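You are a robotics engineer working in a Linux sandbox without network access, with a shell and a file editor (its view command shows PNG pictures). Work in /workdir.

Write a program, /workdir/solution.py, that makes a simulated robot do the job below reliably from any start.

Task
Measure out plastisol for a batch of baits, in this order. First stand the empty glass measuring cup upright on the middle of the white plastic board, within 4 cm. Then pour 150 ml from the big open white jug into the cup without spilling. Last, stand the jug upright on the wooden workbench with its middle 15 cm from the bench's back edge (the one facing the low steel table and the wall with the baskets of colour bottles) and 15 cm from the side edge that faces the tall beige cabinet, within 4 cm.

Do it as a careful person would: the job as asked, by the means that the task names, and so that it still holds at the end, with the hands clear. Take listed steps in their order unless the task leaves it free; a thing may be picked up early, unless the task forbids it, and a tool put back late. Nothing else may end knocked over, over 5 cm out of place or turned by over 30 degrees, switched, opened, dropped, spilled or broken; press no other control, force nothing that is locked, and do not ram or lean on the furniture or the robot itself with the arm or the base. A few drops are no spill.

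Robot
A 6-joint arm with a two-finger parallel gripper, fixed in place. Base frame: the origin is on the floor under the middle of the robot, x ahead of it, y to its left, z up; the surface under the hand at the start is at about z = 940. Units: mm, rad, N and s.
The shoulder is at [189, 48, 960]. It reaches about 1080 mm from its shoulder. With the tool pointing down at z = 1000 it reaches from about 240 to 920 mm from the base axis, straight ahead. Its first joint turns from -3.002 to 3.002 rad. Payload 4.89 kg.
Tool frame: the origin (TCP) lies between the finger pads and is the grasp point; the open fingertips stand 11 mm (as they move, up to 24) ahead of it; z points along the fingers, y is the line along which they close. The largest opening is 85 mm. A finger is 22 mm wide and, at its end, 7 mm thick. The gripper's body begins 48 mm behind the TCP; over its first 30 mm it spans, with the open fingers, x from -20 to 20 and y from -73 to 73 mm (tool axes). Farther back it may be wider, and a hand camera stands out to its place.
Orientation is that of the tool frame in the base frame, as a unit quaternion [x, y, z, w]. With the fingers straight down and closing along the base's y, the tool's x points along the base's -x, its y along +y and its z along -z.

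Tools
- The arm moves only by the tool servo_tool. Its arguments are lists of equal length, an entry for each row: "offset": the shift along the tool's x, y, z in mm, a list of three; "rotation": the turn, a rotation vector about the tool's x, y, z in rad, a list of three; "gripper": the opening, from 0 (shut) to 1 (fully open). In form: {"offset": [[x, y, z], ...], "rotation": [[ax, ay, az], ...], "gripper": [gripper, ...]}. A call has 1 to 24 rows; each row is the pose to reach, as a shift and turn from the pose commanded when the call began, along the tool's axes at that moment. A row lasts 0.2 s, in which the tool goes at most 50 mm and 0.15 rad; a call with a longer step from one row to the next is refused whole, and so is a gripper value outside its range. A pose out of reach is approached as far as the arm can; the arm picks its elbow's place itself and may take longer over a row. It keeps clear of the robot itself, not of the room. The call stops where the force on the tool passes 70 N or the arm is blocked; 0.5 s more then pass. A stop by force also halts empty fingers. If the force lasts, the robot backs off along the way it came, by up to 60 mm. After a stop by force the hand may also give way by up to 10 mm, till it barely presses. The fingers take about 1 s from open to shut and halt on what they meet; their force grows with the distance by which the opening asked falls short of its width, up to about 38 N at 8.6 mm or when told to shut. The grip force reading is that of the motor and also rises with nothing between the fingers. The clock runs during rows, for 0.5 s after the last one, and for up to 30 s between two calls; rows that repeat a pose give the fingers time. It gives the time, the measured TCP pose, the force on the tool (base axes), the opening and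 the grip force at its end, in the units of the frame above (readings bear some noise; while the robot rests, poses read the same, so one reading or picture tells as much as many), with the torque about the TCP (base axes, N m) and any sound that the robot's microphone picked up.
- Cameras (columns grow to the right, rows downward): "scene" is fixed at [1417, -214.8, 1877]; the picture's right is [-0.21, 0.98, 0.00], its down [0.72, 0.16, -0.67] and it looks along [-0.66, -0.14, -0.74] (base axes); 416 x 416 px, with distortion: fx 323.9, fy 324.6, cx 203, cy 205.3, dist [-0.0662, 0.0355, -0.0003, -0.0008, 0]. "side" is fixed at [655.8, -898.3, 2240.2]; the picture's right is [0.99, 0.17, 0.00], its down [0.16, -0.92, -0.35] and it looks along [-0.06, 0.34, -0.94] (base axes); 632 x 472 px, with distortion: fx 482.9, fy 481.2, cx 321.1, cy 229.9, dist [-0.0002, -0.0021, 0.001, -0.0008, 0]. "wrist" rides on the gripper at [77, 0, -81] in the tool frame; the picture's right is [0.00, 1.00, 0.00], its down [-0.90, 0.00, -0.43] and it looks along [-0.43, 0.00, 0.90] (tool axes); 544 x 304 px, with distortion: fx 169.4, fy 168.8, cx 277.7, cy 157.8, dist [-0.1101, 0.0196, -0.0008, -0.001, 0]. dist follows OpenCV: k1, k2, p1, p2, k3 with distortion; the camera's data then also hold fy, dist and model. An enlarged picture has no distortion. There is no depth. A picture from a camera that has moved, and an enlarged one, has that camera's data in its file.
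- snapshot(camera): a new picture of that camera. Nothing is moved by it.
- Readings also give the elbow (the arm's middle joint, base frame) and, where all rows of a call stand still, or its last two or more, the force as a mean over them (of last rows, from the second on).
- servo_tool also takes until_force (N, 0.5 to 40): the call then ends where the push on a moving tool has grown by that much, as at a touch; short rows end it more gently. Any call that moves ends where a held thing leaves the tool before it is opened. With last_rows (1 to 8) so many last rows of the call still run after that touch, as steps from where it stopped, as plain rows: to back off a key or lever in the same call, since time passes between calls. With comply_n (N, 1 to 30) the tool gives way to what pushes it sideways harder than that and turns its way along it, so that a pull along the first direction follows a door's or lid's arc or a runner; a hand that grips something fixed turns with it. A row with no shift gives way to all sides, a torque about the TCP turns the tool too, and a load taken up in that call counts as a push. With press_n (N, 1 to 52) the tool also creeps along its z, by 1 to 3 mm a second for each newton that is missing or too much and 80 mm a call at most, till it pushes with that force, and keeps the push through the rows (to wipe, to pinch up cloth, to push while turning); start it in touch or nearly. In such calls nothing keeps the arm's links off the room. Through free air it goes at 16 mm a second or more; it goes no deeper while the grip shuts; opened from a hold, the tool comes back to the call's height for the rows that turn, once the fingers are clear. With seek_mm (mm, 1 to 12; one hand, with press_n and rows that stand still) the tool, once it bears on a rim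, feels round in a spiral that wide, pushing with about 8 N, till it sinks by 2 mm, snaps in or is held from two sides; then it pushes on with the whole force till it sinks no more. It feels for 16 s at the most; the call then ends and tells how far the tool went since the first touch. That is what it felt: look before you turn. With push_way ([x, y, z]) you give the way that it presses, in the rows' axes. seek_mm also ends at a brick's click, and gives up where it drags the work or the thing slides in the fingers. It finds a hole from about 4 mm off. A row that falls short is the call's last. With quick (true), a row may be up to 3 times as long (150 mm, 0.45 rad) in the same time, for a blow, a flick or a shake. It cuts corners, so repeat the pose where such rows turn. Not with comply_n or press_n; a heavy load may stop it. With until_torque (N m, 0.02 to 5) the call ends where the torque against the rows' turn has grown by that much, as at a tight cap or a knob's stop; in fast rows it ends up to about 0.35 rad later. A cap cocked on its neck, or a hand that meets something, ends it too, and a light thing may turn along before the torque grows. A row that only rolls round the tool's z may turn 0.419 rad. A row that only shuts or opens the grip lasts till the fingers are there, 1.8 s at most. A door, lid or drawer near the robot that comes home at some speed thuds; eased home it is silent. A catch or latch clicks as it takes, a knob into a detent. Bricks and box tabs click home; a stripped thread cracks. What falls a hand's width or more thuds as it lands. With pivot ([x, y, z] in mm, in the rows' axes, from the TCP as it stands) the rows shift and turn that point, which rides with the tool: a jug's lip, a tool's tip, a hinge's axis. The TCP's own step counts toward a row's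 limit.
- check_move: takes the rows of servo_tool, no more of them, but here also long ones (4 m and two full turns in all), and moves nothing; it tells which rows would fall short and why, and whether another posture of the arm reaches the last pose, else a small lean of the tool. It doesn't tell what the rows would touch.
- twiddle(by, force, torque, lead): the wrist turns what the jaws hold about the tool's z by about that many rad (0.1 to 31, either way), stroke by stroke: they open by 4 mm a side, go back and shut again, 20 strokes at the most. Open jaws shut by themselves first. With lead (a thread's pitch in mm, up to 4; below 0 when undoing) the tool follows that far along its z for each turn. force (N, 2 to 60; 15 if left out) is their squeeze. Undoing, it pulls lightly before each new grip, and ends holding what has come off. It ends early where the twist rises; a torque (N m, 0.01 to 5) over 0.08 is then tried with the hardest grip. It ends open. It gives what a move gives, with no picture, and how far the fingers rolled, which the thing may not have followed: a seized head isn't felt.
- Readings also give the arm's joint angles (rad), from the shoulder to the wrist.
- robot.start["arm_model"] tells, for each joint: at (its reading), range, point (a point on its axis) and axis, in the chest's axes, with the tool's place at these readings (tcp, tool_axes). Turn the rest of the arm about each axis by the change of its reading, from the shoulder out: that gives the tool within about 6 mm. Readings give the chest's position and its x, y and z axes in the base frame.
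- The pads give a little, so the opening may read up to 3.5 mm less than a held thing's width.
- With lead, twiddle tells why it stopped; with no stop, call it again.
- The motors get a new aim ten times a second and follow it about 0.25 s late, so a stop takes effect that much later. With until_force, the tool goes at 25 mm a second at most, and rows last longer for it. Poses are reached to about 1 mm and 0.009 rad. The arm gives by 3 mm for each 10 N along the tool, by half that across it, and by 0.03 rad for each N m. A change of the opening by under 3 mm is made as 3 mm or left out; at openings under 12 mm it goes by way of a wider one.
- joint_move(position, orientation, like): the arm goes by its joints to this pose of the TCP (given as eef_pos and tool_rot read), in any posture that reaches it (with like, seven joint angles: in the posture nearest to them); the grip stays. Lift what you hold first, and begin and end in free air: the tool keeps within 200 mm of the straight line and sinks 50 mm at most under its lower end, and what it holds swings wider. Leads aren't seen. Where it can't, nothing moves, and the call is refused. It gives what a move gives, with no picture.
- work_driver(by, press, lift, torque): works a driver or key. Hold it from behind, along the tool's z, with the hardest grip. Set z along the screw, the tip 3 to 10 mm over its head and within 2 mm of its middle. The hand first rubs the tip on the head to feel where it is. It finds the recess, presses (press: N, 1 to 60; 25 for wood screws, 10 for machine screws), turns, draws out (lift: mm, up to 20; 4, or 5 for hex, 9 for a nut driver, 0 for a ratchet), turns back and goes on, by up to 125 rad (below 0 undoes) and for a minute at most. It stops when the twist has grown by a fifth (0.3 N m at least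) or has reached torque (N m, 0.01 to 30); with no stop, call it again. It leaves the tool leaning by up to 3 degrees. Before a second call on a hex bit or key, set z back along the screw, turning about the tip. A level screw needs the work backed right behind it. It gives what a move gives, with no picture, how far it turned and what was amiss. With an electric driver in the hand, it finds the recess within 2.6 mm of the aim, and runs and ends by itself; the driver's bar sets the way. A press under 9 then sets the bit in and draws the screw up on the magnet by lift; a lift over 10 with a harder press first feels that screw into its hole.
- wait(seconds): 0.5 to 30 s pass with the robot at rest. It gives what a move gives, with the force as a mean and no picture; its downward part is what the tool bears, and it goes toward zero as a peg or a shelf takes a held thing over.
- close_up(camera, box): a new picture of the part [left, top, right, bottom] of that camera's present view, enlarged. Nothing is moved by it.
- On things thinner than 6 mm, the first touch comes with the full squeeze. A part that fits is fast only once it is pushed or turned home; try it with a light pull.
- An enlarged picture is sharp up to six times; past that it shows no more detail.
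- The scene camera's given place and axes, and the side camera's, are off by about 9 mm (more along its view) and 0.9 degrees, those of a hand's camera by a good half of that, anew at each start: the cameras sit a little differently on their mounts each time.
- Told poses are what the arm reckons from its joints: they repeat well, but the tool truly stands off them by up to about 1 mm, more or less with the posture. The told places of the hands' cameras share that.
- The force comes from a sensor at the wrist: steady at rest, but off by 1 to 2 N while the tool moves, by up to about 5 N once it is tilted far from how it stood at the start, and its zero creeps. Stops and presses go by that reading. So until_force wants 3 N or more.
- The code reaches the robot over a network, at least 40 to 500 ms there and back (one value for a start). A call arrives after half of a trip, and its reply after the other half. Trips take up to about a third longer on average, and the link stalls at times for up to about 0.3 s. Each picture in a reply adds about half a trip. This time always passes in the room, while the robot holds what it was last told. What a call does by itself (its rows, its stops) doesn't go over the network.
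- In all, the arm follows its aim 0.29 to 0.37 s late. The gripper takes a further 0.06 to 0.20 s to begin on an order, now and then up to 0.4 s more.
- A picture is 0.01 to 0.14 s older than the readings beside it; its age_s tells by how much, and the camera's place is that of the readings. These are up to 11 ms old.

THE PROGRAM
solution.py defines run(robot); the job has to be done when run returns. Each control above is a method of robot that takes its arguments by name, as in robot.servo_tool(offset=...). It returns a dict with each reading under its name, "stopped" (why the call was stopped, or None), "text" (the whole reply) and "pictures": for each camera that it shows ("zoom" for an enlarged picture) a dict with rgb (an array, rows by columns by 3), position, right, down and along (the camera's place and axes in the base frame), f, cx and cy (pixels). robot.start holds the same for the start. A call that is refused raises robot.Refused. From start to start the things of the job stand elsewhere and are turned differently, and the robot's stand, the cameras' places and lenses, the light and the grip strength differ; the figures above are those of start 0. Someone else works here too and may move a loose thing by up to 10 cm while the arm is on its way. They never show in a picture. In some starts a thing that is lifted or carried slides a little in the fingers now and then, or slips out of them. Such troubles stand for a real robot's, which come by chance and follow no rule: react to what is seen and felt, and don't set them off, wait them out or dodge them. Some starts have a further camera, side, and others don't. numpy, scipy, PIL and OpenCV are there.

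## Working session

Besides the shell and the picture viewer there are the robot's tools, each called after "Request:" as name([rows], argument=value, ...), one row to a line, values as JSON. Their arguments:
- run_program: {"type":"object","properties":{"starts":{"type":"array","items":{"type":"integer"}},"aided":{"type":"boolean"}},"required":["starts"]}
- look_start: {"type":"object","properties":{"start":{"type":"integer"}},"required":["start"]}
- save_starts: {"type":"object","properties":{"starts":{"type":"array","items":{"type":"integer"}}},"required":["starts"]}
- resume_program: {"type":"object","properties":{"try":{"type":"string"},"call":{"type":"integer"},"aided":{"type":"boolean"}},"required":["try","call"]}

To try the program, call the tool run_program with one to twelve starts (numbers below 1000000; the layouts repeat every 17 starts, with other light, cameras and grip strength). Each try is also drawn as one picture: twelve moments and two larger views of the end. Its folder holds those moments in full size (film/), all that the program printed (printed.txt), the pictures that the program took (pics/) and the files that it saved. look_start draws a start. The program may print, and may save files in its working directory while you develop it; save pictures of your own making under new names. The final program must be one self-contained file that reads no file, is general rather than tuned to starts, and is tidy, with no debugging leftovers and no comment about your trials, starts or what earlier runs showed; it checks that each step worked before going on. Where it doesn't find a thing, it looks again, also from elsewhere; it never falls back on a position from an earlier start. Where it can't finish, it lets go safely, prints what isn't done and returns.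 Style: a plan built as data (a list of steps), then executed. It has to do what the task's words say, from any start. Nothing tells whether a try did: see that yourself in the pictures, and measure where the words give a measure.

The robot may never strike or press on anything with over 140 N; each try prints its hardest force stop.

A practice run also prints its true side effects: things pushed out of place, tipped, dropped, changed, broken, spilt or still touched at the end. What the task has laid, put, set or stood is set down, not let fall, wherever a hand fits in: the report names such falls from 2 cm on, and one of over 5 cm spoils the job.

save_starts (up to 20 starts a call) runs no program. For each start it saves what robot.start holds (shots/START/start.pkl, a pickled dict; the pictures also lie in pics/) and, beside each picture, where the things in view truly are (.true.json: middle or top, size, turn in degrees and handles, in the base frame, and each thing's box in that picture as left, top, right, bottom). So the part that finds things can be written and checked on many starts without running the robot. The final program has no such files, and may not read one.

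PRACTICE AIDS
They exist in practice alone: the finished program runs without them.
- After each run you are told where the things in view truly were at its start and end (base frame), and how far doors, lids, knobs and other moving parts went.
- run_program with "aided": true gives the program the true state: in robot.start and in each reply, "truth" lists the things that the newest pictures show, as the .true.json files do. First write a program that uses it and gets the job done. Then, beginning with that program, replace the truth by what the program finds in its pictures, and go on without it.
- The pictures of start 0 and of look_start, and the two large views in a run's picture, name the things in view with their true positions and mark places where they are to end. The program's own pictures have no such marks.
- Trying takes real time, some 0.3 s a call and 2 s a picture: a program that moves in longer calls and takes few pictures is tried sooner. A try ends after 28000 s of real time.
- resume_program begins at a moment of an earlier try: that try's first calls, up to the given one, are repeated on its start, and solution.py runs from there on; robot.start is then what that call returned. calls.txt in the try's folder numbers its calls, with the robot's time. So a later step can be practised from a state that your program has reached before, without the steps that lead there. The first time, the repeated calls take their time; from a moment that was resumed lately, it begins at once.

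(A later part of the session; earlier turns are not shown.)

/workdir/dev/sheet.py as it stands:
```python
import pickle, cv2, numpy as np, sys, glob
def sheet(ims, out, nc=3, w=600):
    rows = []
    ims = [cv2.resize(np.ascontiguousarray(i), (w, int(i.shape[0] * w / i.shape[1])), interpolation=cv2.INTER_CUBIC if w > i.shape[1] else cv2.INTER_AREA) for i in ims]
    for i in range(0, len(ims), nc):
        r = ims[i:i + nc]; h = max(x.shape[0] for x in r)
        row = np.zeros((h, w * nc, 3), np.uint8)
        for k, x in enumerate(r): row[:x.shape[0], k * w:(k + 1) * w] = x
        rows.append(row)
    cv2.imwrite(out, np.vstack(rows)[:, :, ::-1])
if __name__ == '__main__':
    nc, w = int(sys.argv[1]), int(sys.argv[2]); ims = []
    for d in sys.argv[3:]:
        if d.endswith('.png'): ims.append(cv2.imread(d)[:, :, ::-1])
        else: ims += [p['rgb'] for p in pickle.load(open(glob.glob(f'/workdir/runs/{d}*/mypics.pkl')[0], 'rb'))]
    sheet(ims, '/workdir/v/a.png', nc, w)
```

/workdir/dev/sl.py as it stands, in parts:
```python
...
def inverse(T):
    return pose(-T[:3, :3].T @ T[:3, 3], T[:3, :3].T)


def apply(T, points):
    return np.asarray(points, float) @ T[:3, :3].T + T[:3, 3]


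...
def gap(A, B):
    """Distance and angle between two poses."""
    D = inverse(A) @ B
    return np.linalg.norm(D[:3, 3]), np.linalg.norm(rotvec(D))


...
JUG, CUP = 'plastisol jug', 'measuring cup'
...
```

View /workdir/v/a.png

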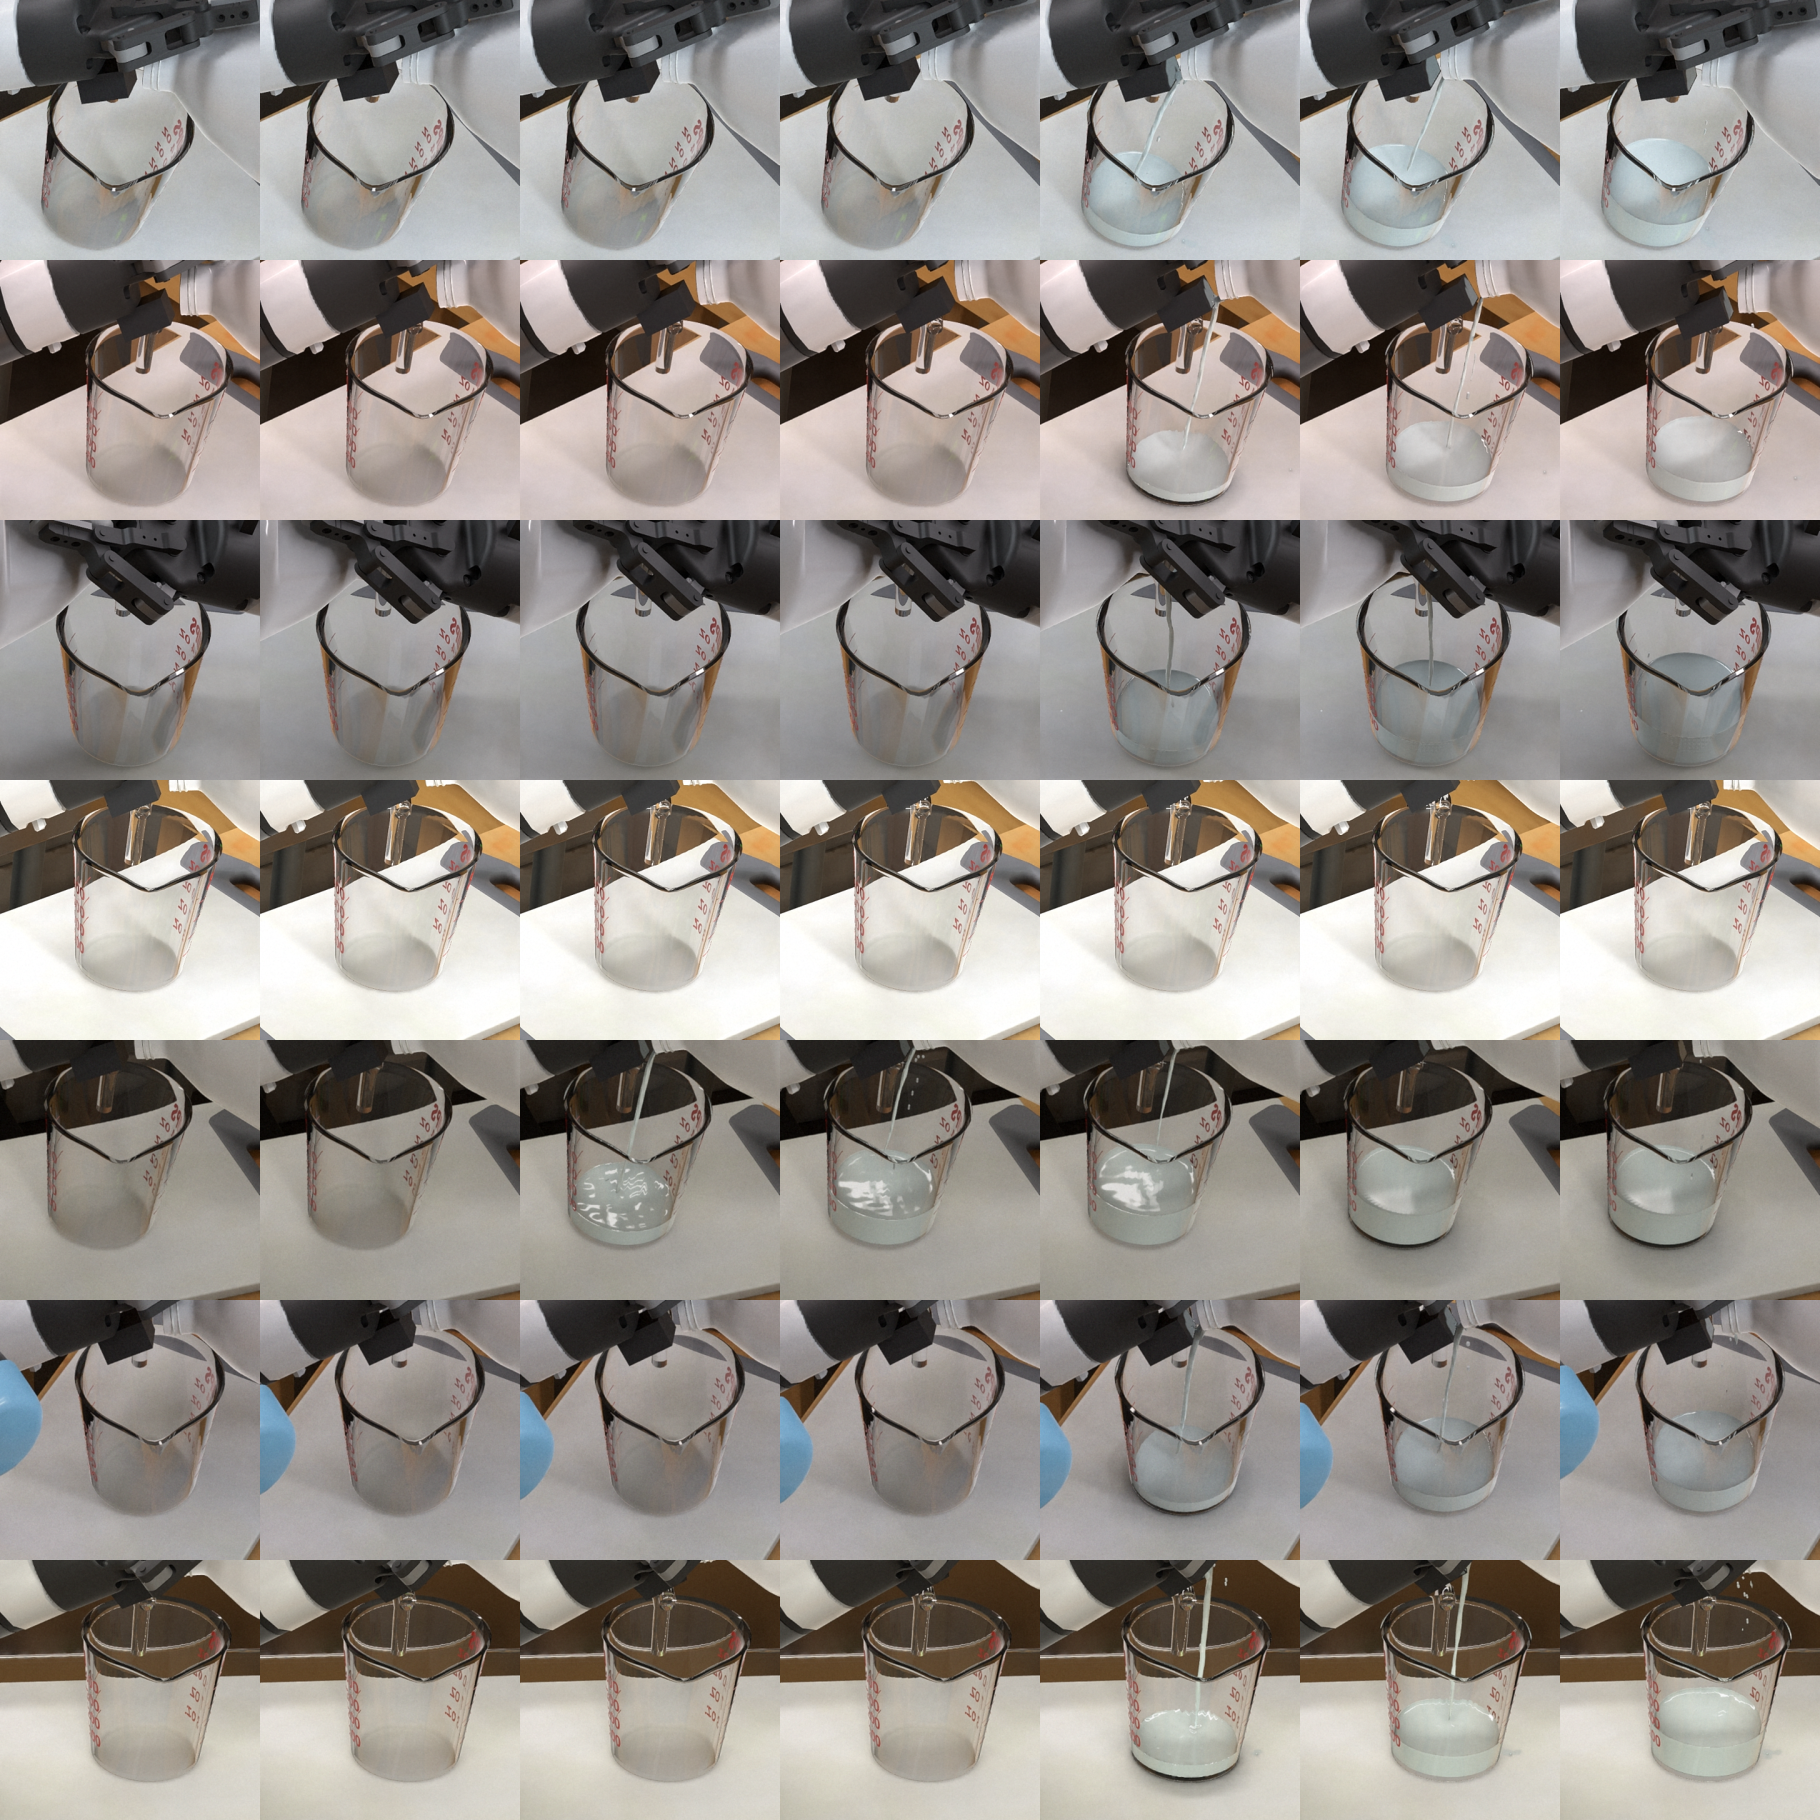

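```bash
cd /workdir; for r in 011_start6 012_start6 013_start6 015_start11 018_start11 021_start11 022_start11 023_start11; do echo "== $r"; awk '/^def main|^def run/{p=1; buf=""} p{buf=buf"\n"$0} END{print buf}' runs/$r/solution.py | cut -c1-190 | head -9; head -14 runs/$r/printed.txt | cut -c1-110; done
```

```text
== 011_start6

def run(robot):
    a = Arm(robot); a.g = 0
    def rep(tag, s=1, name='plastisol jug', pr=True):
        r = a.note(robot.wait(seconds=s)); T = a.truth[name]
        if pr: print(tag, r['mean force'][2], r['wrist_torque'], r['opening'], r['gripper_force'], (a.R.T @ (T['centre'] - a.p)).round(), T['tilt'])
    a.go(a.p + [150, -80, 0])
    p0, R0 = a.p, a.R; rep('0')
    for th in (20, 40, 50, 60, 70, 80, 90, 0):
0 -5.12 [-0.03, 0.39, -0.08] 16.7 36.9 [-42.  -0. 111.] 1
20 -5.24 [0.28, 0.37, -0.05] 16.7 36.7 [-42.  -0. 111.] 20
40 -5.17 [0.58, 0.32, -0.02] 16.7 37.0 [-43.  -2. 111.] 40
50 -5.3 [0.53, 0.21, 0.09] 17.3 36.7 [-39. -36. 107.] 42
60 -5.05 [0.62, 0.22, 0.06] 17.6 36.7 [-43. -55.  97.] 48
70 -5.75 [0.61, 0.09, 0.08] 18.0 36.9 [-39. -69.  89.] 54
80 -5.69 [0.67, 0.15, 0.17] 18.4 36.9 [-31. -79.  82.] 59
90 -6.05 [0.79, 0.21, 0.17] 18.4 36.6 [-31. -80.  82.] 69
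0 -5.45 [-0.5, 0.34, -0.05] 18.4 37.0 [-38. -77.  80.] 21
== 012_start6

def run(robot):
    a = Arm(robot)
    def rep(tag, s=1, name='plastisol jug', pr=True):
        r = a.note(robot.wait(seconds=s)); T = a.truth[name]
        if pr: print(tag, r['mean force'][2], r['wrist_torque'], r['opening'], r['gripper_force'], (a.R.T @ (T['centre'] - a.p)).round(), T['tilt'])
    T = a.truth['plastisol jug']; yaw = np.radians(T['yaw']); J = np.r_[T['centre'][:2], 940] + 2 * hv(yaw)
    z = -hv(yaw); R = frame(z, Z); p = J + 273 * Z - 4 * z
    jgo(a, [520, -200, 1330], a.R); jgo(a, [580, -300, 1300], frame(-Z, hv(2.9))); jgo(a, p - 70 * z + 30 * Z, R); a.go(p - 50 * z, R); rep('pre')
no ik
pre -2.31 [0.1, 0.24, 0.2] 85.1 0.2 [-130.   -0.   58.] 0
at -2.56 [0.09, 0.32, 0.22] 85.1 0.2 [-129.    0.    6.] 0
shut 12.78 [0.11, 0.37, 0.21] 37.6 36.2 [-132.    0.    6.] 0
up -7.85 [0.05, 0.28, 0.2] 37.6 35.8 [-133.    1.    6.] 0
30 -7.47 [-0.15, 0.18, 0.24] 37.6 35.6 [-133.    0.    6.] 15
50 -7.48 [-0.16, 0.21, 0.17] 37.6 36.0 [-133.    0.    6.] 15
60 -7.46 [-0.15, 0.17, 0.19] 37.6 36.3 [-133.    0.    6.] 15
70 -7.45 [-0.16, 0.25, 0.23] 37.6 36.7 [-133.    0.    6.] 15
Traceback (most recent call last):
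== 013_start6

def run(robot):
    a = Arm(robot); a.g = 0
    def rep(tag, s=1, name='plastisol jug', pr=True):
        r = a.note(robot.wait(seconds=s)); T = a.truth[name]
        if pr: print(tag, r['mean force'][2], r['wrist_torque'], r['opening'], r['gripper_force'], (a.R.T @ (T['centre'] - a.p)).round(), T['tilt'], qof(a).round(1))
    rep('s')
    a.go([500, -380, 1260], turn(Z, -0.9) @ a.R)
    p0, R0 = a.p, a.R; rep('0'); z = R0[:, 2]
s -7.86 [0.12, 0.26, 0.21] 37.6 35.9 [-133.    1.    6.] 0 [-0.7  0.7  0.7 -0.2  2.3  0. ]
0 -7.36 [0.11, 0.17, 0.18] 37.6 36.2 [-132.    1.    7.] 0 [-0.7  0.8  0.6 -0.2  2.3  0. ]
30 -8.43 [0.75, 0.0, 0.25] 37.6 35.5 [-133.    5.    6.] 14 [-0.7  0.8  0.6 -0.2  2.3  0.3]
50 -8.57 [0.75, 0.0, 0.23] 37.6 36.6 [-133.    5.    6.] 14 [-0.7  0.8  0.6 -0.2  2.3  0.3]
60 -8.58 [0.75, 0.0, 0.23] 37.6 36.1 [-133.    5.    6.] 14 [-0.7  0.8  0.6 -0.2  2.3  0.3]
70 -8.56 [0.75, 0.01, 0.24] 37.6 36.4 [-133.    5.    6.] 14 [-0.7  0.8  0.6 -0.2  2.3  0.3]
Traceback (most recent call last):
  File "solution.py", line 153, in run
    a.go(p0, turn(z, np.radians(th)) @ R0, w=0.04, v=10); rep(th, 3)
    ~~~~^^^^^^^^^^^^^^^^^^^^^^^^^^^^^^^^^^^^^^^^^^^^^^^^
== 015_start11

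def run(robot):
    a = Arm(robot)
    def rep(tag, s=1, name='plastisol jug', pr=True):
        r = a.note(robot.wait(seconds=s)); T = a.truth[name]
        if pr: print(tag, r['mean force'][2], r['wrist_torque'], r['opening'], r['gripper_force'], (a.R.T @ (T['centre'] - a.p)).round(), T['tilt'])
    T = a.truth['plastisol jug']; yaw = np.radians(T['yaw']); J = np.r_[T['centre'][:2], 940] + 2 * hv(yaw)
    z = -hv(yaw); R = frame(z, Z); p = J + 277 * Z - 6 * z
    jgo(a, [350, -480, 1290], frame(-Z, hv(1.5))); jgo(a, p - 70 * z + 30 * Z, R); a.go(p - 50 * z, R); rep('pre')
no ik
pre -3.98 [0.51, 0.02, -0.04] 85.0 0.1 [-133.   14.   40.] 0
at -4.1 [0.54, 0.02, -0.1] 85.0 0.2 [-133.   15.  -10.] 0
shut 6.38 [0.6, -0.23, -0.01] 37.4 21.0 [-133.    5.   -7.] 3
up -10.53 [0.64, 0.08, -0.06] 37.4 19.8 [-133.    2.   -5.] 1
30 -10.26 [0.53, 0.59, -0.05] 37.4 20.3 [-135.   -7.   -2.] 26
STOP stopped in row 6: the held thing left the tool; the commanded pose is 
50 -4.31 [0.56, 0.03, -0.04] 0.0 16.8 [-167.  -69.   -2.] 0
60 -4.28 [0.54, 0.04, -0.1] 0.0 16.8 [-137. -117.   -2.] 0
70 -4.03 [0.49, 0.04, 0.02] 0.0 16.8 [-115. -139.   -2.] 0
80 -4.04 [0.53, 0.04, -0.05] 0.0 16.9 [ -89. -157.   -2.] 0
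90 -4.37 [0.58, 0.04, -0.06] 0.0 17.3 [ -60. -170.   -3.] 0
80 -4.32 [0.61, 0.04, -0.05] 0.0 16.7 [ -89. -158.   -2.] 0
0 -4.1 [0.48, 0.03, -0.04] 0.0 16.7 [-170.   60.   -4.] 0
== 018_start11

def main(a):
    J = true_jug(a.truth); G = hook(1, 35, 25, 17)
    a.grip(0.28)
    a.to(J @ G @ pose([0, 0, -45])); a.rep('pre'); a.zoom(apply(J, [-40, 0, 230]), 70)
    a.go(J @ G, v=5); a.rep('at'); a.grip(0); a.rep('shut'); a.zoom(apply(J, [-40, 0, 230]), 70)
    a.go(pose([0, 0, 50]) @ J @ G, v=10); a.rep('up')
    for th in (30, 50, 60, 70, 80, 90, 80, 0):
        P = pose([60 + th, -th * .7, 50]) @ J @ pose([-58, 0, 224]) @ turn(Y, th * DEG) @ pose([58, 0, -224])
pre -0.58 [-0.06, -0.19, 0.02] 24.6 0.0 [[-37, 62, 117], [2, 0, 51]] 0
at 9.06 [-0.23, -0.15, 0.01] 24.2 0.1 [[-35, 65, 83], [5, 2, 17]] 0
shut 8.74 [-0.32, -0.14, -0.1] 17.2 20.8 [[-35, 62, 82], [5, -1, 17]] 0
up -7.1 [0.15, -0.2, 0.0] 19.1 20.8 [[-63, 59, 82], [-16, -2, 20]] 8
30 -7.31 [-0.26, -0.31, -0.09] 18.3 20.5 [[-52, 61, 91], [-15, 0, 22]] 29
50 -7.82 [-0.31, -0.27, -0.21] 18.7 21.3 [[-23, 77, 91], [-11, 1, 28]] 32
60 -8.06 [-0.41, -0.23, -0.29] 18.7 20.9 [[-15, 79, 92], [-10, 1, 30]] 39
70 -8.44 [-0.39, -0.22, -0.26] 18.7 20.8 [[-4, 79, 93], [-9, 2, 32]] 43
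80 -5.83 [-0.06, -0.25, -0.3] 19.1 21.0 [[20, 82, 90], [-4, 3, 34]] 42
90 -6.03 [-0.02, -0.29, -0.36] 19.1 20.9 [[35, 83, 86], [0, 4, 36]] 44
80 -0.57 [0.23, -0.42, -0.27] 18.3 20.6 [[23, 79, 94], [-2, 3, 36]] 43
0 -6.34 [0.17, 0.05, 0.06] 17.6 21.4 [[-60, 38, 105], [-16, 0, 23]] 6
== 021_start11

def main(a):
    trial(a, 1, 30, 0, 11, 232)
    trial(a, 1, 30, 0, 9, 226)
TRIAL (1, 30, 0, 11, 232)
TROUBLE Trouble('barred', [array([-2.19705055, -0.82604273,  2.26073178,  0.36153639,  0.29312906,
        0.72319063]), array([-2.19705055, -0.34181495,  2.55516978,  4.28179482, -0.29312906,
       -2.41840202])], array([-59.11516557, -59.11516557]))
== 022_start11

def main(a):
    move_jug(a, true_jug(a.truth)[:3, 3] * [0, 1, 1] + [470, 0, 0], 0 * DEG)
    trial(a, 1, 30, 0, 11, 232)
    trial(a, 1, 30, 0, 9, 226)
STOP stopped in row 6: the force on the tool changed by as much as was aske
TRIAL (1, 30, 0, 11, 232)
pre -3.91 [0.47, -0.34, -0.24] 25.7 0.0 [[-64, 66, 95], [-7, -5, 56]] 4
at 0.41 [0.41, -0.36, -0.31] 27.3 0.1 [[-64, 61, 65], [-4, -11, 31]] 6
shut -3.73 [0.47, -0.34, -0.26] 0.0 15.0 [[-67, 59, 62], [-7, -13, 29]] 3
up -4.38 [0.55, -0.37, -0.29] 0.0 15.3 [[-113, 71, 66], [-54, -2, 33]] 3
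30 -3.26 [0.27, -0.43, -0.27] 0.0 15.9 [[-87, 98, 99], [-74, 22, 35]] 3
50 -2.12 [0.09, -0.42, -0.37] 0.0 15.1 [[-52, 107, 109], [-67, 43, 35]] 3
60 0.98 [0.2, -0.49, -0.23] 0.0 15.1 [[-36, 109, 112], [-63, 50, 37]] 2
70 0.21 [0.08, -0.36, -0.24] 0.0 10.6 [[-17, 115, 111], [-52, 61, 35]] 0
80 0.19 [0.14, -0.49, -0.26] 0.0 11.0 [[3, 116, 109], [-40, 70, 33]] 1
88 3.19 [0.22, -0.55, -0.21] 0.0 10.9 [[20, 116, 106], [-28, 74, 30]] 2
88 2.01 [0.1, -0.49, -0.24] 0.0 15.3 [[19, 114, 106], [-31, 72, 31]] 2
40 -3.51 [0.22, -0.46, -0.32] 0.0 15.5 [[-70, 104, 112], [-69, 28, 47]] 0
== 023_start11

def main(a):
    move_jug(a, true_jug(a.truth)[:3, 3] * [0, 1, 1] + [430, 0, 0], 10 * DEG)
    trial(a, 1, 30, 20, 13, 234)
    trial(a, 1, 30, 0, 10, 232)
STOP stopped in row 8: the force on the tool changed by as much as was aske
TRIAL 30 20 13 234
in -2.41 [0.08, -0.44, -0.33] 19.5 0.1 [[-43, 32, 100], [-8, 0, 14]] 0
at 0.31 [0.32, -0.23, -0.23] 19.1 0.1 [[-54, 67, 75], [-7, 0, 18]] 0
shut -0.16 [0.26, -0.38, -0.18] 16.8 20.3 [[-54, 65, 75], [-7, -1, 18]] 0
up -9.74 [0.31, 0.06, -0.19] 17.9 20.5 [[-66, 61, 82], [-13, 0, 23]] 9
30 -9.21 [0.23, -0.22, -0.14] 17.9 20.6 [[-51, 64, 94], [-13, 1, 27]] 26
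50 -9.1 [0.19, 0.08, 0.0] 17.2 21.1 [[-7, 93, 86], [-6, 6, 39]] 21
60 -8.76 [0.16, -0.01, -0.06] 17.2 20.9 [[2, 97, 82], [-2, 6, 41]] 24
TROUBLE Trouble(['out of reach, approached as far as the arm can: row 5 (row 5: joint 3 at its end (1 is at th
```

```bash
cd /workdir/dev; python - <<'E'
import pickle,numpy as np
from sl import *
for s in (20,21,22,23,24,25,26,28,30,32):
    L=pickle.load(open(f'../runs/038_start{s}/log.pkl','rb')); L=[l for l in L if l['time'] is not None]
    o=''; 
    for a,b in zip(L,L[1:]):
        if 3<a['opening']<19:
            n=CUP if a['opening']<10 else JUG
            f=lambda l: apply(inverse(l['T']),[l['truth'][n]['centre'],l['truth'][n]['handles'][0]])
            d=f(b)-f(a); tr=gap(a['T'],b['T'])[0]
            if tr>25 or gap(a['T'],b['T'])[1]>.3 or np.abs(d).max()>2.5:
                o+=' %s%.0fs/%.0fmm'%(n[0],b['time']-a['time'],tr)+(('<%.0f,%.0f|c%.0f>'%(d[1,0],d[1,2],np.linalg.norm(d[0]))) if np.abs(d[1]).max()>1.8 else '')
    print(s,o)
E
python sheet.py 4 416 ../runs/038_start21/film/11*.png ../runs/038_start26/film/11*.png ../runs/038_start25/film/11*.png ../runs/030_start5/film/11*.png
```

```text
20  m2s/43mm m6s/259mm<-1,3|c5> m3s/217mm m3s/28mm p3s/84mm<-6,1|c35> p6s/87mm p4s/30mm<6,-0|c33> p5s/0mm p4s/333mm p2s/67mm p2s/63mm p4s/329mm<-4,1|c7> p4s/2mm p3s/183mm p2s/27mm p4s/176mm
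21  m2s/44mm<3,22|c23> m6s/308mm m4s/184mm p3s/82mm<22,43|c78> p6s/143mm<-36,25|c82>
22  m2s/44mm<-4,23|c26> m6s/275mm m3s/203mm p3s/83mm<-6,1|c36> p5s/105mm<4,-0|c30> p5s/1mm p4s/335mm<-4,0|c8> p3s/63mm p3s/76mm p5s/329mm<-3,1|c6> p5s/2mm p2s/183mm p3s/28mm p4s/177mm
23  m2s/43mm m6s/336mm<-1,11|c10> m2s/72mm p3s/84mm<-8,1|c41> p6s/36mm p4s/10mm<8,-0|c42> p5s/2mm p4s/351mm<-5,1|c10> p3s/59mm<-4,0|c10> p2s/26mm<-3,-1|c7> p4s/94mm p3s/195mm<-105,5|c98>
24  m2s/43mm m4s/420mm m3s/31mm p3s/81mm<-5,0|c30> p6s/82mm p5s/38mm<5,-0|c25> p5s/1mm p4s/313mm p3s/66mm p3s/63mm p4s/314mm p5s/1mm p3s/151mm p3s/29mm p4s/173mm
25  m2s/44mm m6s/281mm m3s/204mm m3s/31mm p3s/83mm<-6,1|c32> p6s/23mm p4s/8mm<5,-0|c28> p5s/1mm<-3,1|c11> p4s/339mm p4s/63mm p1s/1mm<-3,0|c9> p3s/91mm p5s/324mm<-152,-142|c192>
26  m2s/42mm m6s/397mm<-2,2|c4> m1s/46mm<0,3|c2> m3s/26mm p3s/83mm<-7,4|c38> p1s/0mm<-1,4|c3> p4s/35mm<-12,59|c61>
28  m2s/44mm m6s/280mm m2s/140mm m3s/32mm p3s/84mm<-5,1|c35> p6s/69mm<4,-1|c29> p1s/1mm p6s/1mm p4s/344mm p3s/63mm p4s/61mm p4s/342mm p4s/1mm p3s/185mm p3s/30mm p5s/175mm
30  m2s/42mm m6s/265mm m4s/236mm m3s/30mm p3s/83mm<-7,1|c36> p5s/62mm<6,-1|c37> p5s/1mm p4s/317mm p2s/67mm p2s/69mm p4s/315mm p4s/3mm p2s/186mm p3s/30mm p5s/175mm
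32  m2s/44mm m5s/446mm<-3,7|c8> m2s/26mm p3s/82mm<-7,1|c39> p6s/40mm p6s/37mm<-2,5|c10> p2s/2mm<4,1|c39> p5s/1mm p4s/351mm<-5,0|c9> p3s/62mm p3s/91mm p4s/349mm p3s/3mm p3s/193mm p3s/29mm p4s/182mm
```

View /workdir/v/a.png

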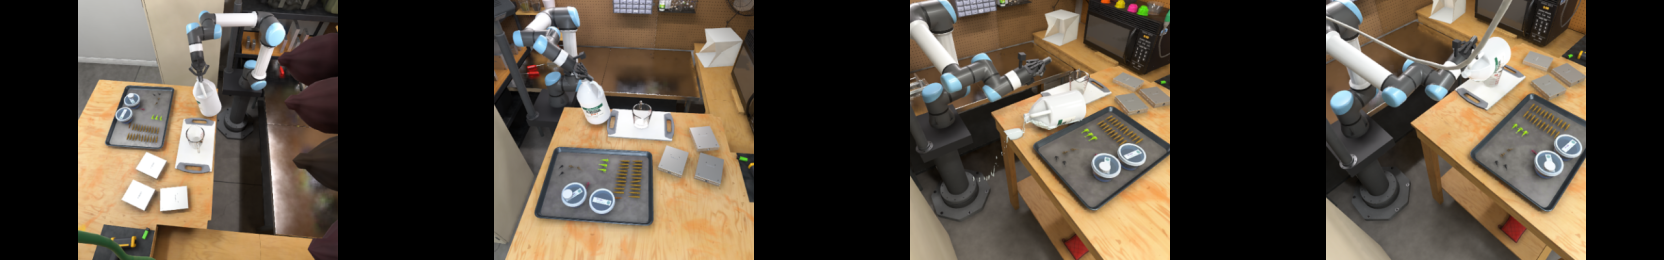

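```bash
cd /workdir; ls; ls src dev; wc -l src/*.py dev/*.py; cat mk.sh; cat src/10_geometry.py src/20_arm.py
```

```text
dev
mk.sh
mont.py
pics
runs
shots
solution.py
src
start0
tab.py
v
dev:
an14.py
an30.py
an8.py
base.py
d1.py
e1.py
e10.py
e11.py
e12.py
e13.py
e14.py
e15.py
e16.py
e17.py
e18.py
e19.py
e2.py
e20.py
e3.py
e4.py
e5.py
e6.py
e7.py
e8.py
e9.py
fake.py
fit8.py
fit9.py
g1.py
g2.py
kin.py
lib.py
lim.pkl
lim2.pkl
old_arm.py
plot.py
prof.py
r1.py
r2.py
r3.py
sheet.py
sl.py
stub.py
surv.py
t1.py
x.py
xl.py

src:
10_geometry.py
20_arm.py
30_hand.py
35_things.py
40_views.py
70_job.py
    87 src/10_geometry.py
   200 src/20_arm.py
    68 src/30_hand.py
    84 src/35_things.py
    62 src/40_views.py
   250 src/70_job.py
    14 dev/an14.py
    18 dev/an30.py
    14 dev/an8.py
    89 dev/base.py
    52 dev/d1.py
    28 dev/e1.py
    10 dev/e10.py
    12 dev/e11.py
    19 dev/e12.py
    18 dev/e13.py
     5 dev/e14.py
    19 dev/e15.py
     9 dev/e16.py
    33 dev/e17.py
    11 dev/e18.py
    18 dev/e19.py
    13 dev/e2.py
    11 dev/e20.py
    23 dev/e3.py
    19 dev/e4.py
    23 dev/e5.py
    44 dev/e6.py
    16 dev/e7.py
    18 dev/e8.py
    15 dev/e9.py
    44 dev/fake.py
    36 dev/fit8.py
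    28 dev/fit9.py
     9 dev/g1.py
    10 dev/g2.py
    55 dev/kin.py
   144 dev/lib.py
   161 dev/old_arm.py
    17 dev/plot.py
    14 dev/prof.py
    21 dev/r1.py
    15 dev/r2.py
    20 dev/r3.py
    16 dev/sheet.py
   779 dev/sl.py
    28 dev/stub.py
    33 dev/surv.py
    10 dev/t1.py
   130 dev/x.py
   378 dev/xl.py
  3250 total
#!/bin/bash
cd /workdir; cat src/*.py dev/stub.py > dev/sl.py
if [ -z "$1" ]; then cat src/*.py > solution.py; else cat dev/sl.py dev/$1.py > solution.py; fi
import cv2
import numpy as np
from scipy import ndimage, optimize
from scipy.spatial.transform import Rotation

X, Y, Z = np.eye(3)
DEG = np.pi / 180


class Trouble(Exception):
    """A step did not work."""


# ---------------------------------------------------------------- poses (4 x 4, mm)

def unit(v):
    v = np.asarray(v, float)
    return v / np.linalg.norm(v, axis=-1, keepdims=True)


def heading(angle):
    return np.stack([np.cos(angle), np.sin(angle), np.zeros_like(angle, float)], -1)


def wrap(angle):
    return (angle + np.pi) % (2 * np.pi) - np.pi


def pose(position=(0, 0, 0), axes=np.eye(3)):
    T = np.eye(4)
    T[:3, :3], T[:3, 3] = axes, position
    return T


def turn(axis, angle):
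    return pose(axes=Rotation.from_rotvec(unit(axis) * angle).as_matrix())


def facing(position, z, x_hint):
    """The pose with this z axis whose x axis is nearest to the hint."""
    z = unit(z)
    x = unit(x_hint - z * np.dot(x_hint, z))
    return pose(position, np.column_stack([x, np.cross(z, x), z]))


def standing(position, yaw):
    return pose(position) @ turn(Z, yaw)


def inverse(T):
    return pose(-T[:3, :3].T @ T[:3, 3], T[:3, :3].T)


def apply(T, points):
    return np.asarray(points, float) @ T[:3, :3].T + T[:3, 3]


def rotvec(T):
    return Rotation.from_matrix(T[:3, :3]).as_rotvec()


def twist(shift, vector):
    return pose(shift, Rotation.from_rotvec(vector).as_matrix())


def yaw_of(T):
    return np.arctan2(T[1, 0], T[0, 0])


def tilt_of(T):
    return np.arccos(np.clip(T[2, 2], -1, 1))


def gap(A, B):
    """Distance and angle between two poses."""
    D = inverse(A) @ B
    return np.linalg.norm(D[:3, 3]), np.linalg.norm(rotvec(D))


def line(A, B, mm, rad):
    """Poses from A (left out) straight to B, no farther apart than mm and rad."""
    D = inverse(A) @ B
    distance, angle = gap(A, B)
    count = max(1, int(np.ceil(max(distance / mm, angle / rad))))
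    return [A @ twist(D[:3, 3] * k / count, rotvec(D) * k / count) for k in range(1, count + 1)]


# ---------------------------------------------------------------- the arm

SHOULDER = np.array([60.0, 0.0, 960.0])
UPPER_ARM, FOREARM, WRIST_OFFSET, WRIST_LINK, HAND_LENGTH = 425.0, 392.0, 134.0, 100.0, 242.0
JOINT_LOW = np.array([-2.0, -0.9, 0.12, -1.10, -2.55, -2.98])
JOINT_HIGH = np.array([0.5, 1.7, 2.6, 4.70, 2.55, 2.98])
FULL_OPENING = 85.0
CAMERA_ON_TOOL = facing([77, 0, -81], [-0.43, 0, 0.903], X)


def arm_points(q):
    """Sideways axis, elbow, first wrist joint and tool pose for joint angles (..., 6)."""
    q = np.asarray(q, float)
    out, side = heading(q[..., 0]), heading(q[..., 0] + np.pi / 2)

    def lean(angle):
        return np.sin(angle)[..., None] * out + np.cos(angle)[..., None] * Z

    pitch = q[..., 1] + q[..., 2] - q[..., 3]
    elbow = SHOULDER + UPPER_ARM * lean(q[..., 1])
    wrist = elbow + FOREARM * lean(q[..., 1] + q[..., 2])
    link = lean(pitch + np.pi / 2)
    z = np.cos(q[..., 4:5]) * side - np.sin(q[..., 4:5]) * lean(pitch)
    x = -np.cos(q[..., 5:6]) * link - np.sin(q[..., 5:6]) * np.cross(z, link)
    tool = np.zeros(q.shape[:-1] + (4, 4))
    tcp = wrist + WRIST_OFFSET * side + WRIST_LINK * link + HAND_LENGTH * z
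    tool[..., :3, :] = np.stack([x, np.cross(z, x), z, tcp], -1)
    tool[..., 3, 3] = 1
    return side, elbow, wrist, tool


def tool_pose(q):
    return arm_points(q)[3]


def joints_for(tool, flip):
    """Joint angles for tool poses (..., 4, 4) with the wrist bent either way; NaN out of reach."""
    tool = np.asarray(tool)
    x, z = tool[..., :3, 0], tool[..., :3, 2]
    centre = tool[..., :3, 3] - HAND_LENGTH * z - SHOULDER
    with np.errstate(invalid="ignore", divide="ignore"):
        base = (np.arctan2(centre[..., 1], centre[..., 0])
                - np.arcsin(WRIST_OFFSET / np.hypot(centre[..., 0], centre[..., 1])))
        out, side = heading(base), heading(base + np.pi / 2)
        bend = flip * np.arccos(np.clip((z * side).sum(-1), -1, 1))
        link = np.cross(z, side) / np.sin(bend)[..., None]
        pitch = np.arctan2(-link[..., 2], (link * out).sum(-1))
        wrist = centre - WRIST_LINK * link
        ahead, up = (wrist * out).sum(-1), wrist[..., 2]
        elbow = np.arccos((ahead ** 2 + up ** 2 - UPPER_ARM ** 2 - FOREARM ** 2)
                          / (2 * UPPER_ARM * FOREARM))
        shoulder = (np.arctan2(ahead, up)
                    - np.arctan2(FOREARM * np.sin(elbow), UPPER_ARM + FOREARM * np.cos(elbow)))
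        nod = wrap(shoulder + elbow - pitch - 1.8) + 1.8
        roll = np.arctan2((np.cross(x, link) * z).sum(-1), -(link * x).sum(-1))
    return np.stack([base, shoulder, elbow, nod, bend, roll], -1)


def hand_balls(opening):
    """The gripper and its camera as balls (x, y, z, radius) in the tool frame."""
    half = opening / 2
    finger = [(0, half + 4, 8, 12), (0, half + 10, -15, 16), (0, 35 + half / 2, -48, 22),
              (0, 40, -78, 26)]
    body = [(0, 0, -90, 42), (0, 0, -130, 45), (77, 0, -92, 32), (45, 0, -120, 26),
            (-40, 0, -103, 26), (0, 0, -185, 46), (0, 0, -242, 60)]
    return np.array(finger + [(x, -y, z, r) for x, y, z, r in finger] + body, float)


def between(a, b, count):
    return a[:, None] + (b - a)[:, None] * np.linspace(0, 1, count)[:, None]


def box_distance(points, low, high):
    outside = np.maximum(np.subtract(low, points), points - np.asarray(high))
    return np.linalg.norm(np.maximum(outside, 0), axis=-1) + np.minimum(outside.max(-1), 0)


def segment_distance(points, a, b):
    a, way = a[:, None], (b - a)[:, None]
    share = np.clip(((points - a) * way).sum(-1) / (way * way).sum(-1), 0, 1)
    return np.linalg.norm(points - a - share[..., None] * way, axis=-1)


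class Space:
    """Tells how much room the arm has, and finds ways for it.

    boxes: (low, high) corners; posts: (x, y, radius, top); load: balls in the tool frame.
    """

    def __init__(self, boxes, posts, opening, load=()):
        self.boxes, self.posts = boxes, posts
        self.balls = np.vstack([np.reshape(load, (-1, 4)), hand_balls(opening)])

    def room(self, q):
        """The least free distance (mm) in each of these postures; below 0 where one is barred."""
        q = np.atleast_2d(q)
        reachable = np.isfinite(q).all(1)
        q = np.nan_to_num(q)
        side, elbow, wrist, tool = arm_points(q)
        upper = (SHOULDER + 138 * side, elbow + 138 * side)
        forearm = between(elbow, wrist, 9)
        hand = np.einsum("nij,kj->nki", tool[:, :3, :3], self.balls[:, :3]) + tool[:, None, :3, 3]
        points = np.concatenate([between(*upper, 7), forearm,
                                 between(wrist, wrist + WRIST_OFFSET * side, 3), hand], 1)
        radii = np.r_[80, [60] * 5, 80, 68, [48] * 8, 62, 48, 62, self.balls[:, 3]]
        free = [box_distance(points, *box) - radii for box in self.boxes]
        for x, y, radius, top in self.posts:
            aside = np.hypot(points[..., 0] - x, points[..., 1] - y) - radius
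            free.append(np.hypot(np.maximum(aside, 0), np.maximum(points[..., 2] - top, 0)) - radii)
        # The robot's own mast, head, stand and links.
        mast = ([-163, -97, 0], [-163, -97, 1500])
        head = ([-110, -118, 1490], [-40, -22, 1540])
        stand = ([-170, -200, 0], [170, 170, 830])
        outer, outer_radii = hand[:, :-2], self.balls[:-2, 3]
        free += [box_distance(forearm, *mast) - 170, box_distance(forearm, *head) - 97,
                 box_distance(hand, *mast) - 125 - self.balls[:, 3],
                 box_distance(hand, *head) - 60 - self.balls[:, 3],
                 box_distance(hand, *stand) - self.balls[:, 3],
                 box_distance(hand, SHOULDER - 200 * Z, SHOULDER) - 100 - self.balls[:, 3],
                 segment_distance(outer, elbow, wrist) - 72 - outer_radii,
                 segment_distance(hand, *upper) - 90 - self.balls[:, 3],
                 300 * (q - JOINT_LOW), 300 * (JOINT_HIGH - q)]
        return np.where(reachable, np.concatenate(free, 1).min(1), -999.0)

    def way(self, start, goal, margin=20.0, seed=0):
        """Postures that lead from start to goal by straight joint moves, or None."""
        ends = np.array([start, goal])
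        slack = np.minimum(self.room(ends) - 2, margin)

        def clear(a, b):
            q = np.linspace(a, b, 2 + int(np.abs(b - a).max() / 0.04))
            near = np.abs(q[:, None] - ends).max(-1)
            return (self.room(q) >= np.minimum((slack + 25 * near).min(1), margin)).all()

        if clear(start, goal):
            return [goal]
        rng = np.random.default_rng(seed)
        trees = [[[start]], [[goal]]]
        for attempt in range(2500):
            spread = 0.25 + attempt / 600
            via = (start + (goal - start) * rng.uniform(0, 1, 6)
                   + rng.normal(0, spread, 6) * [0.5, 0.5, 0.7, 1, 1, 1])
            if self.room(via)[0] < margin:
                continue
            joined = []
            for tree in trees:
                nearest = sorted(tree, key=lambda path: np.abs(path[-1] - via).sum())[:3]
                branch = next((path for path in nearest if clear(path[-1], via)), None)
                if branch:
                    tree.append(branch + [via])
                    joined.append(branch)
            if len(joined) == 2:
                path, short = joined[0] + [via] + joined[1][::-1], []
                while len(path) > 1:
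                    far = next((k for k in range(len(path) - 1, 1, -1) if clear(path[0], path[k])), 1)
                    path = path[far:]
                    short.append(path[0])
                return short
        return None

    def allows(self, poses, flip, margin=5.0):
        """Whether the arm can run through these tool poses."""
        q = joints_for(np.array(poses), flip)
        return bool((self.room(q) >= margin).all() and (np.abs(np.diff(q, axis=0)) < 0.6).all())

    def route(self, start, goal, flip, rise=0.0, margin=15.0, detours=150):
        """Tool poses for a short carry, turning about the vertical and at most rise higher."""
        slack = np.minimum(self.room(joints_for(np.array([start, goal]), flip)) - 2, margin)
        if slack.min() < -15:
            return None
        spin = wrap(np.arctan2(goal[1, 1], goal[0, 1]) - np.arctan2(start[1, 1], start[0, 1]))
        rest = rotvec(inverse(start) @ turn(Z, -spin) @ goal)
        ends = np.array([np.r_[start[:3, 3], 0], np.r_[goal[:3, 3], 1]])
        rng = np.random.default_rng(0)
        options = []
        for k in range(detours + 1):
            vias = ends[0] + (ends[1] - ends[0]) * np.sort(rng.uniform(0, 1, (2, 1)), 0)
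            vias[:, :2] += rng.normal(0, 15 + 100 * k / 150, (2, 2))
            vias[:, 2] += rng.uniform(0, rise)
            vias[:, 3] = np.sort(rng.uniform(-0.3, 1.3, 2).clip(0, 1))
            nodes = np.vstack([ends[0], vias, ends[1]]) if k else ends
            legs = np.diff(nodes, axis=0)
            lengths = np.linalg.norm(legs[:, :3], axis=1)
            for angle in (spin, spin - 2 * np.pi * np.sign(spin)):
                rows = np.maximum(lengths / 25, legs[:, 3] * np.hypot(angle, np.linalg.norm(rest)) / 0.09)
                options.append((lengths.sum() + 40 * abs(angle), angle, nodes, rows))
        for _, angle, nodes, rows in sorted(options, key=lambda option: option[0]):
            path = np.vstack([np.linspace(a, b, int(n) + 2)[1:]
                              for a, b, n in zip(nodes, nodes[1:], rows)])
            poses = np.tile(np.eye(4), (len(path), 1, 1))
            poses[:, :3, 3] = path[:, :3]
            poses[:, :3, :3] = (Rotation.from_rotvec(path[:, 3:] * angle * Z).as_matrix()
                                @ start[:3, :3] @ Rotation.from_rotvec(path[:, 3:] * rest).as_matrix())
            count = np.arange(len(path))
            needed = np.minimum(np.minimum(slack[0] + count, slack[1] + count[::-1]), margin)
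            if self.allows(poses, flip, needed):
                return list(poses)
        return None
```

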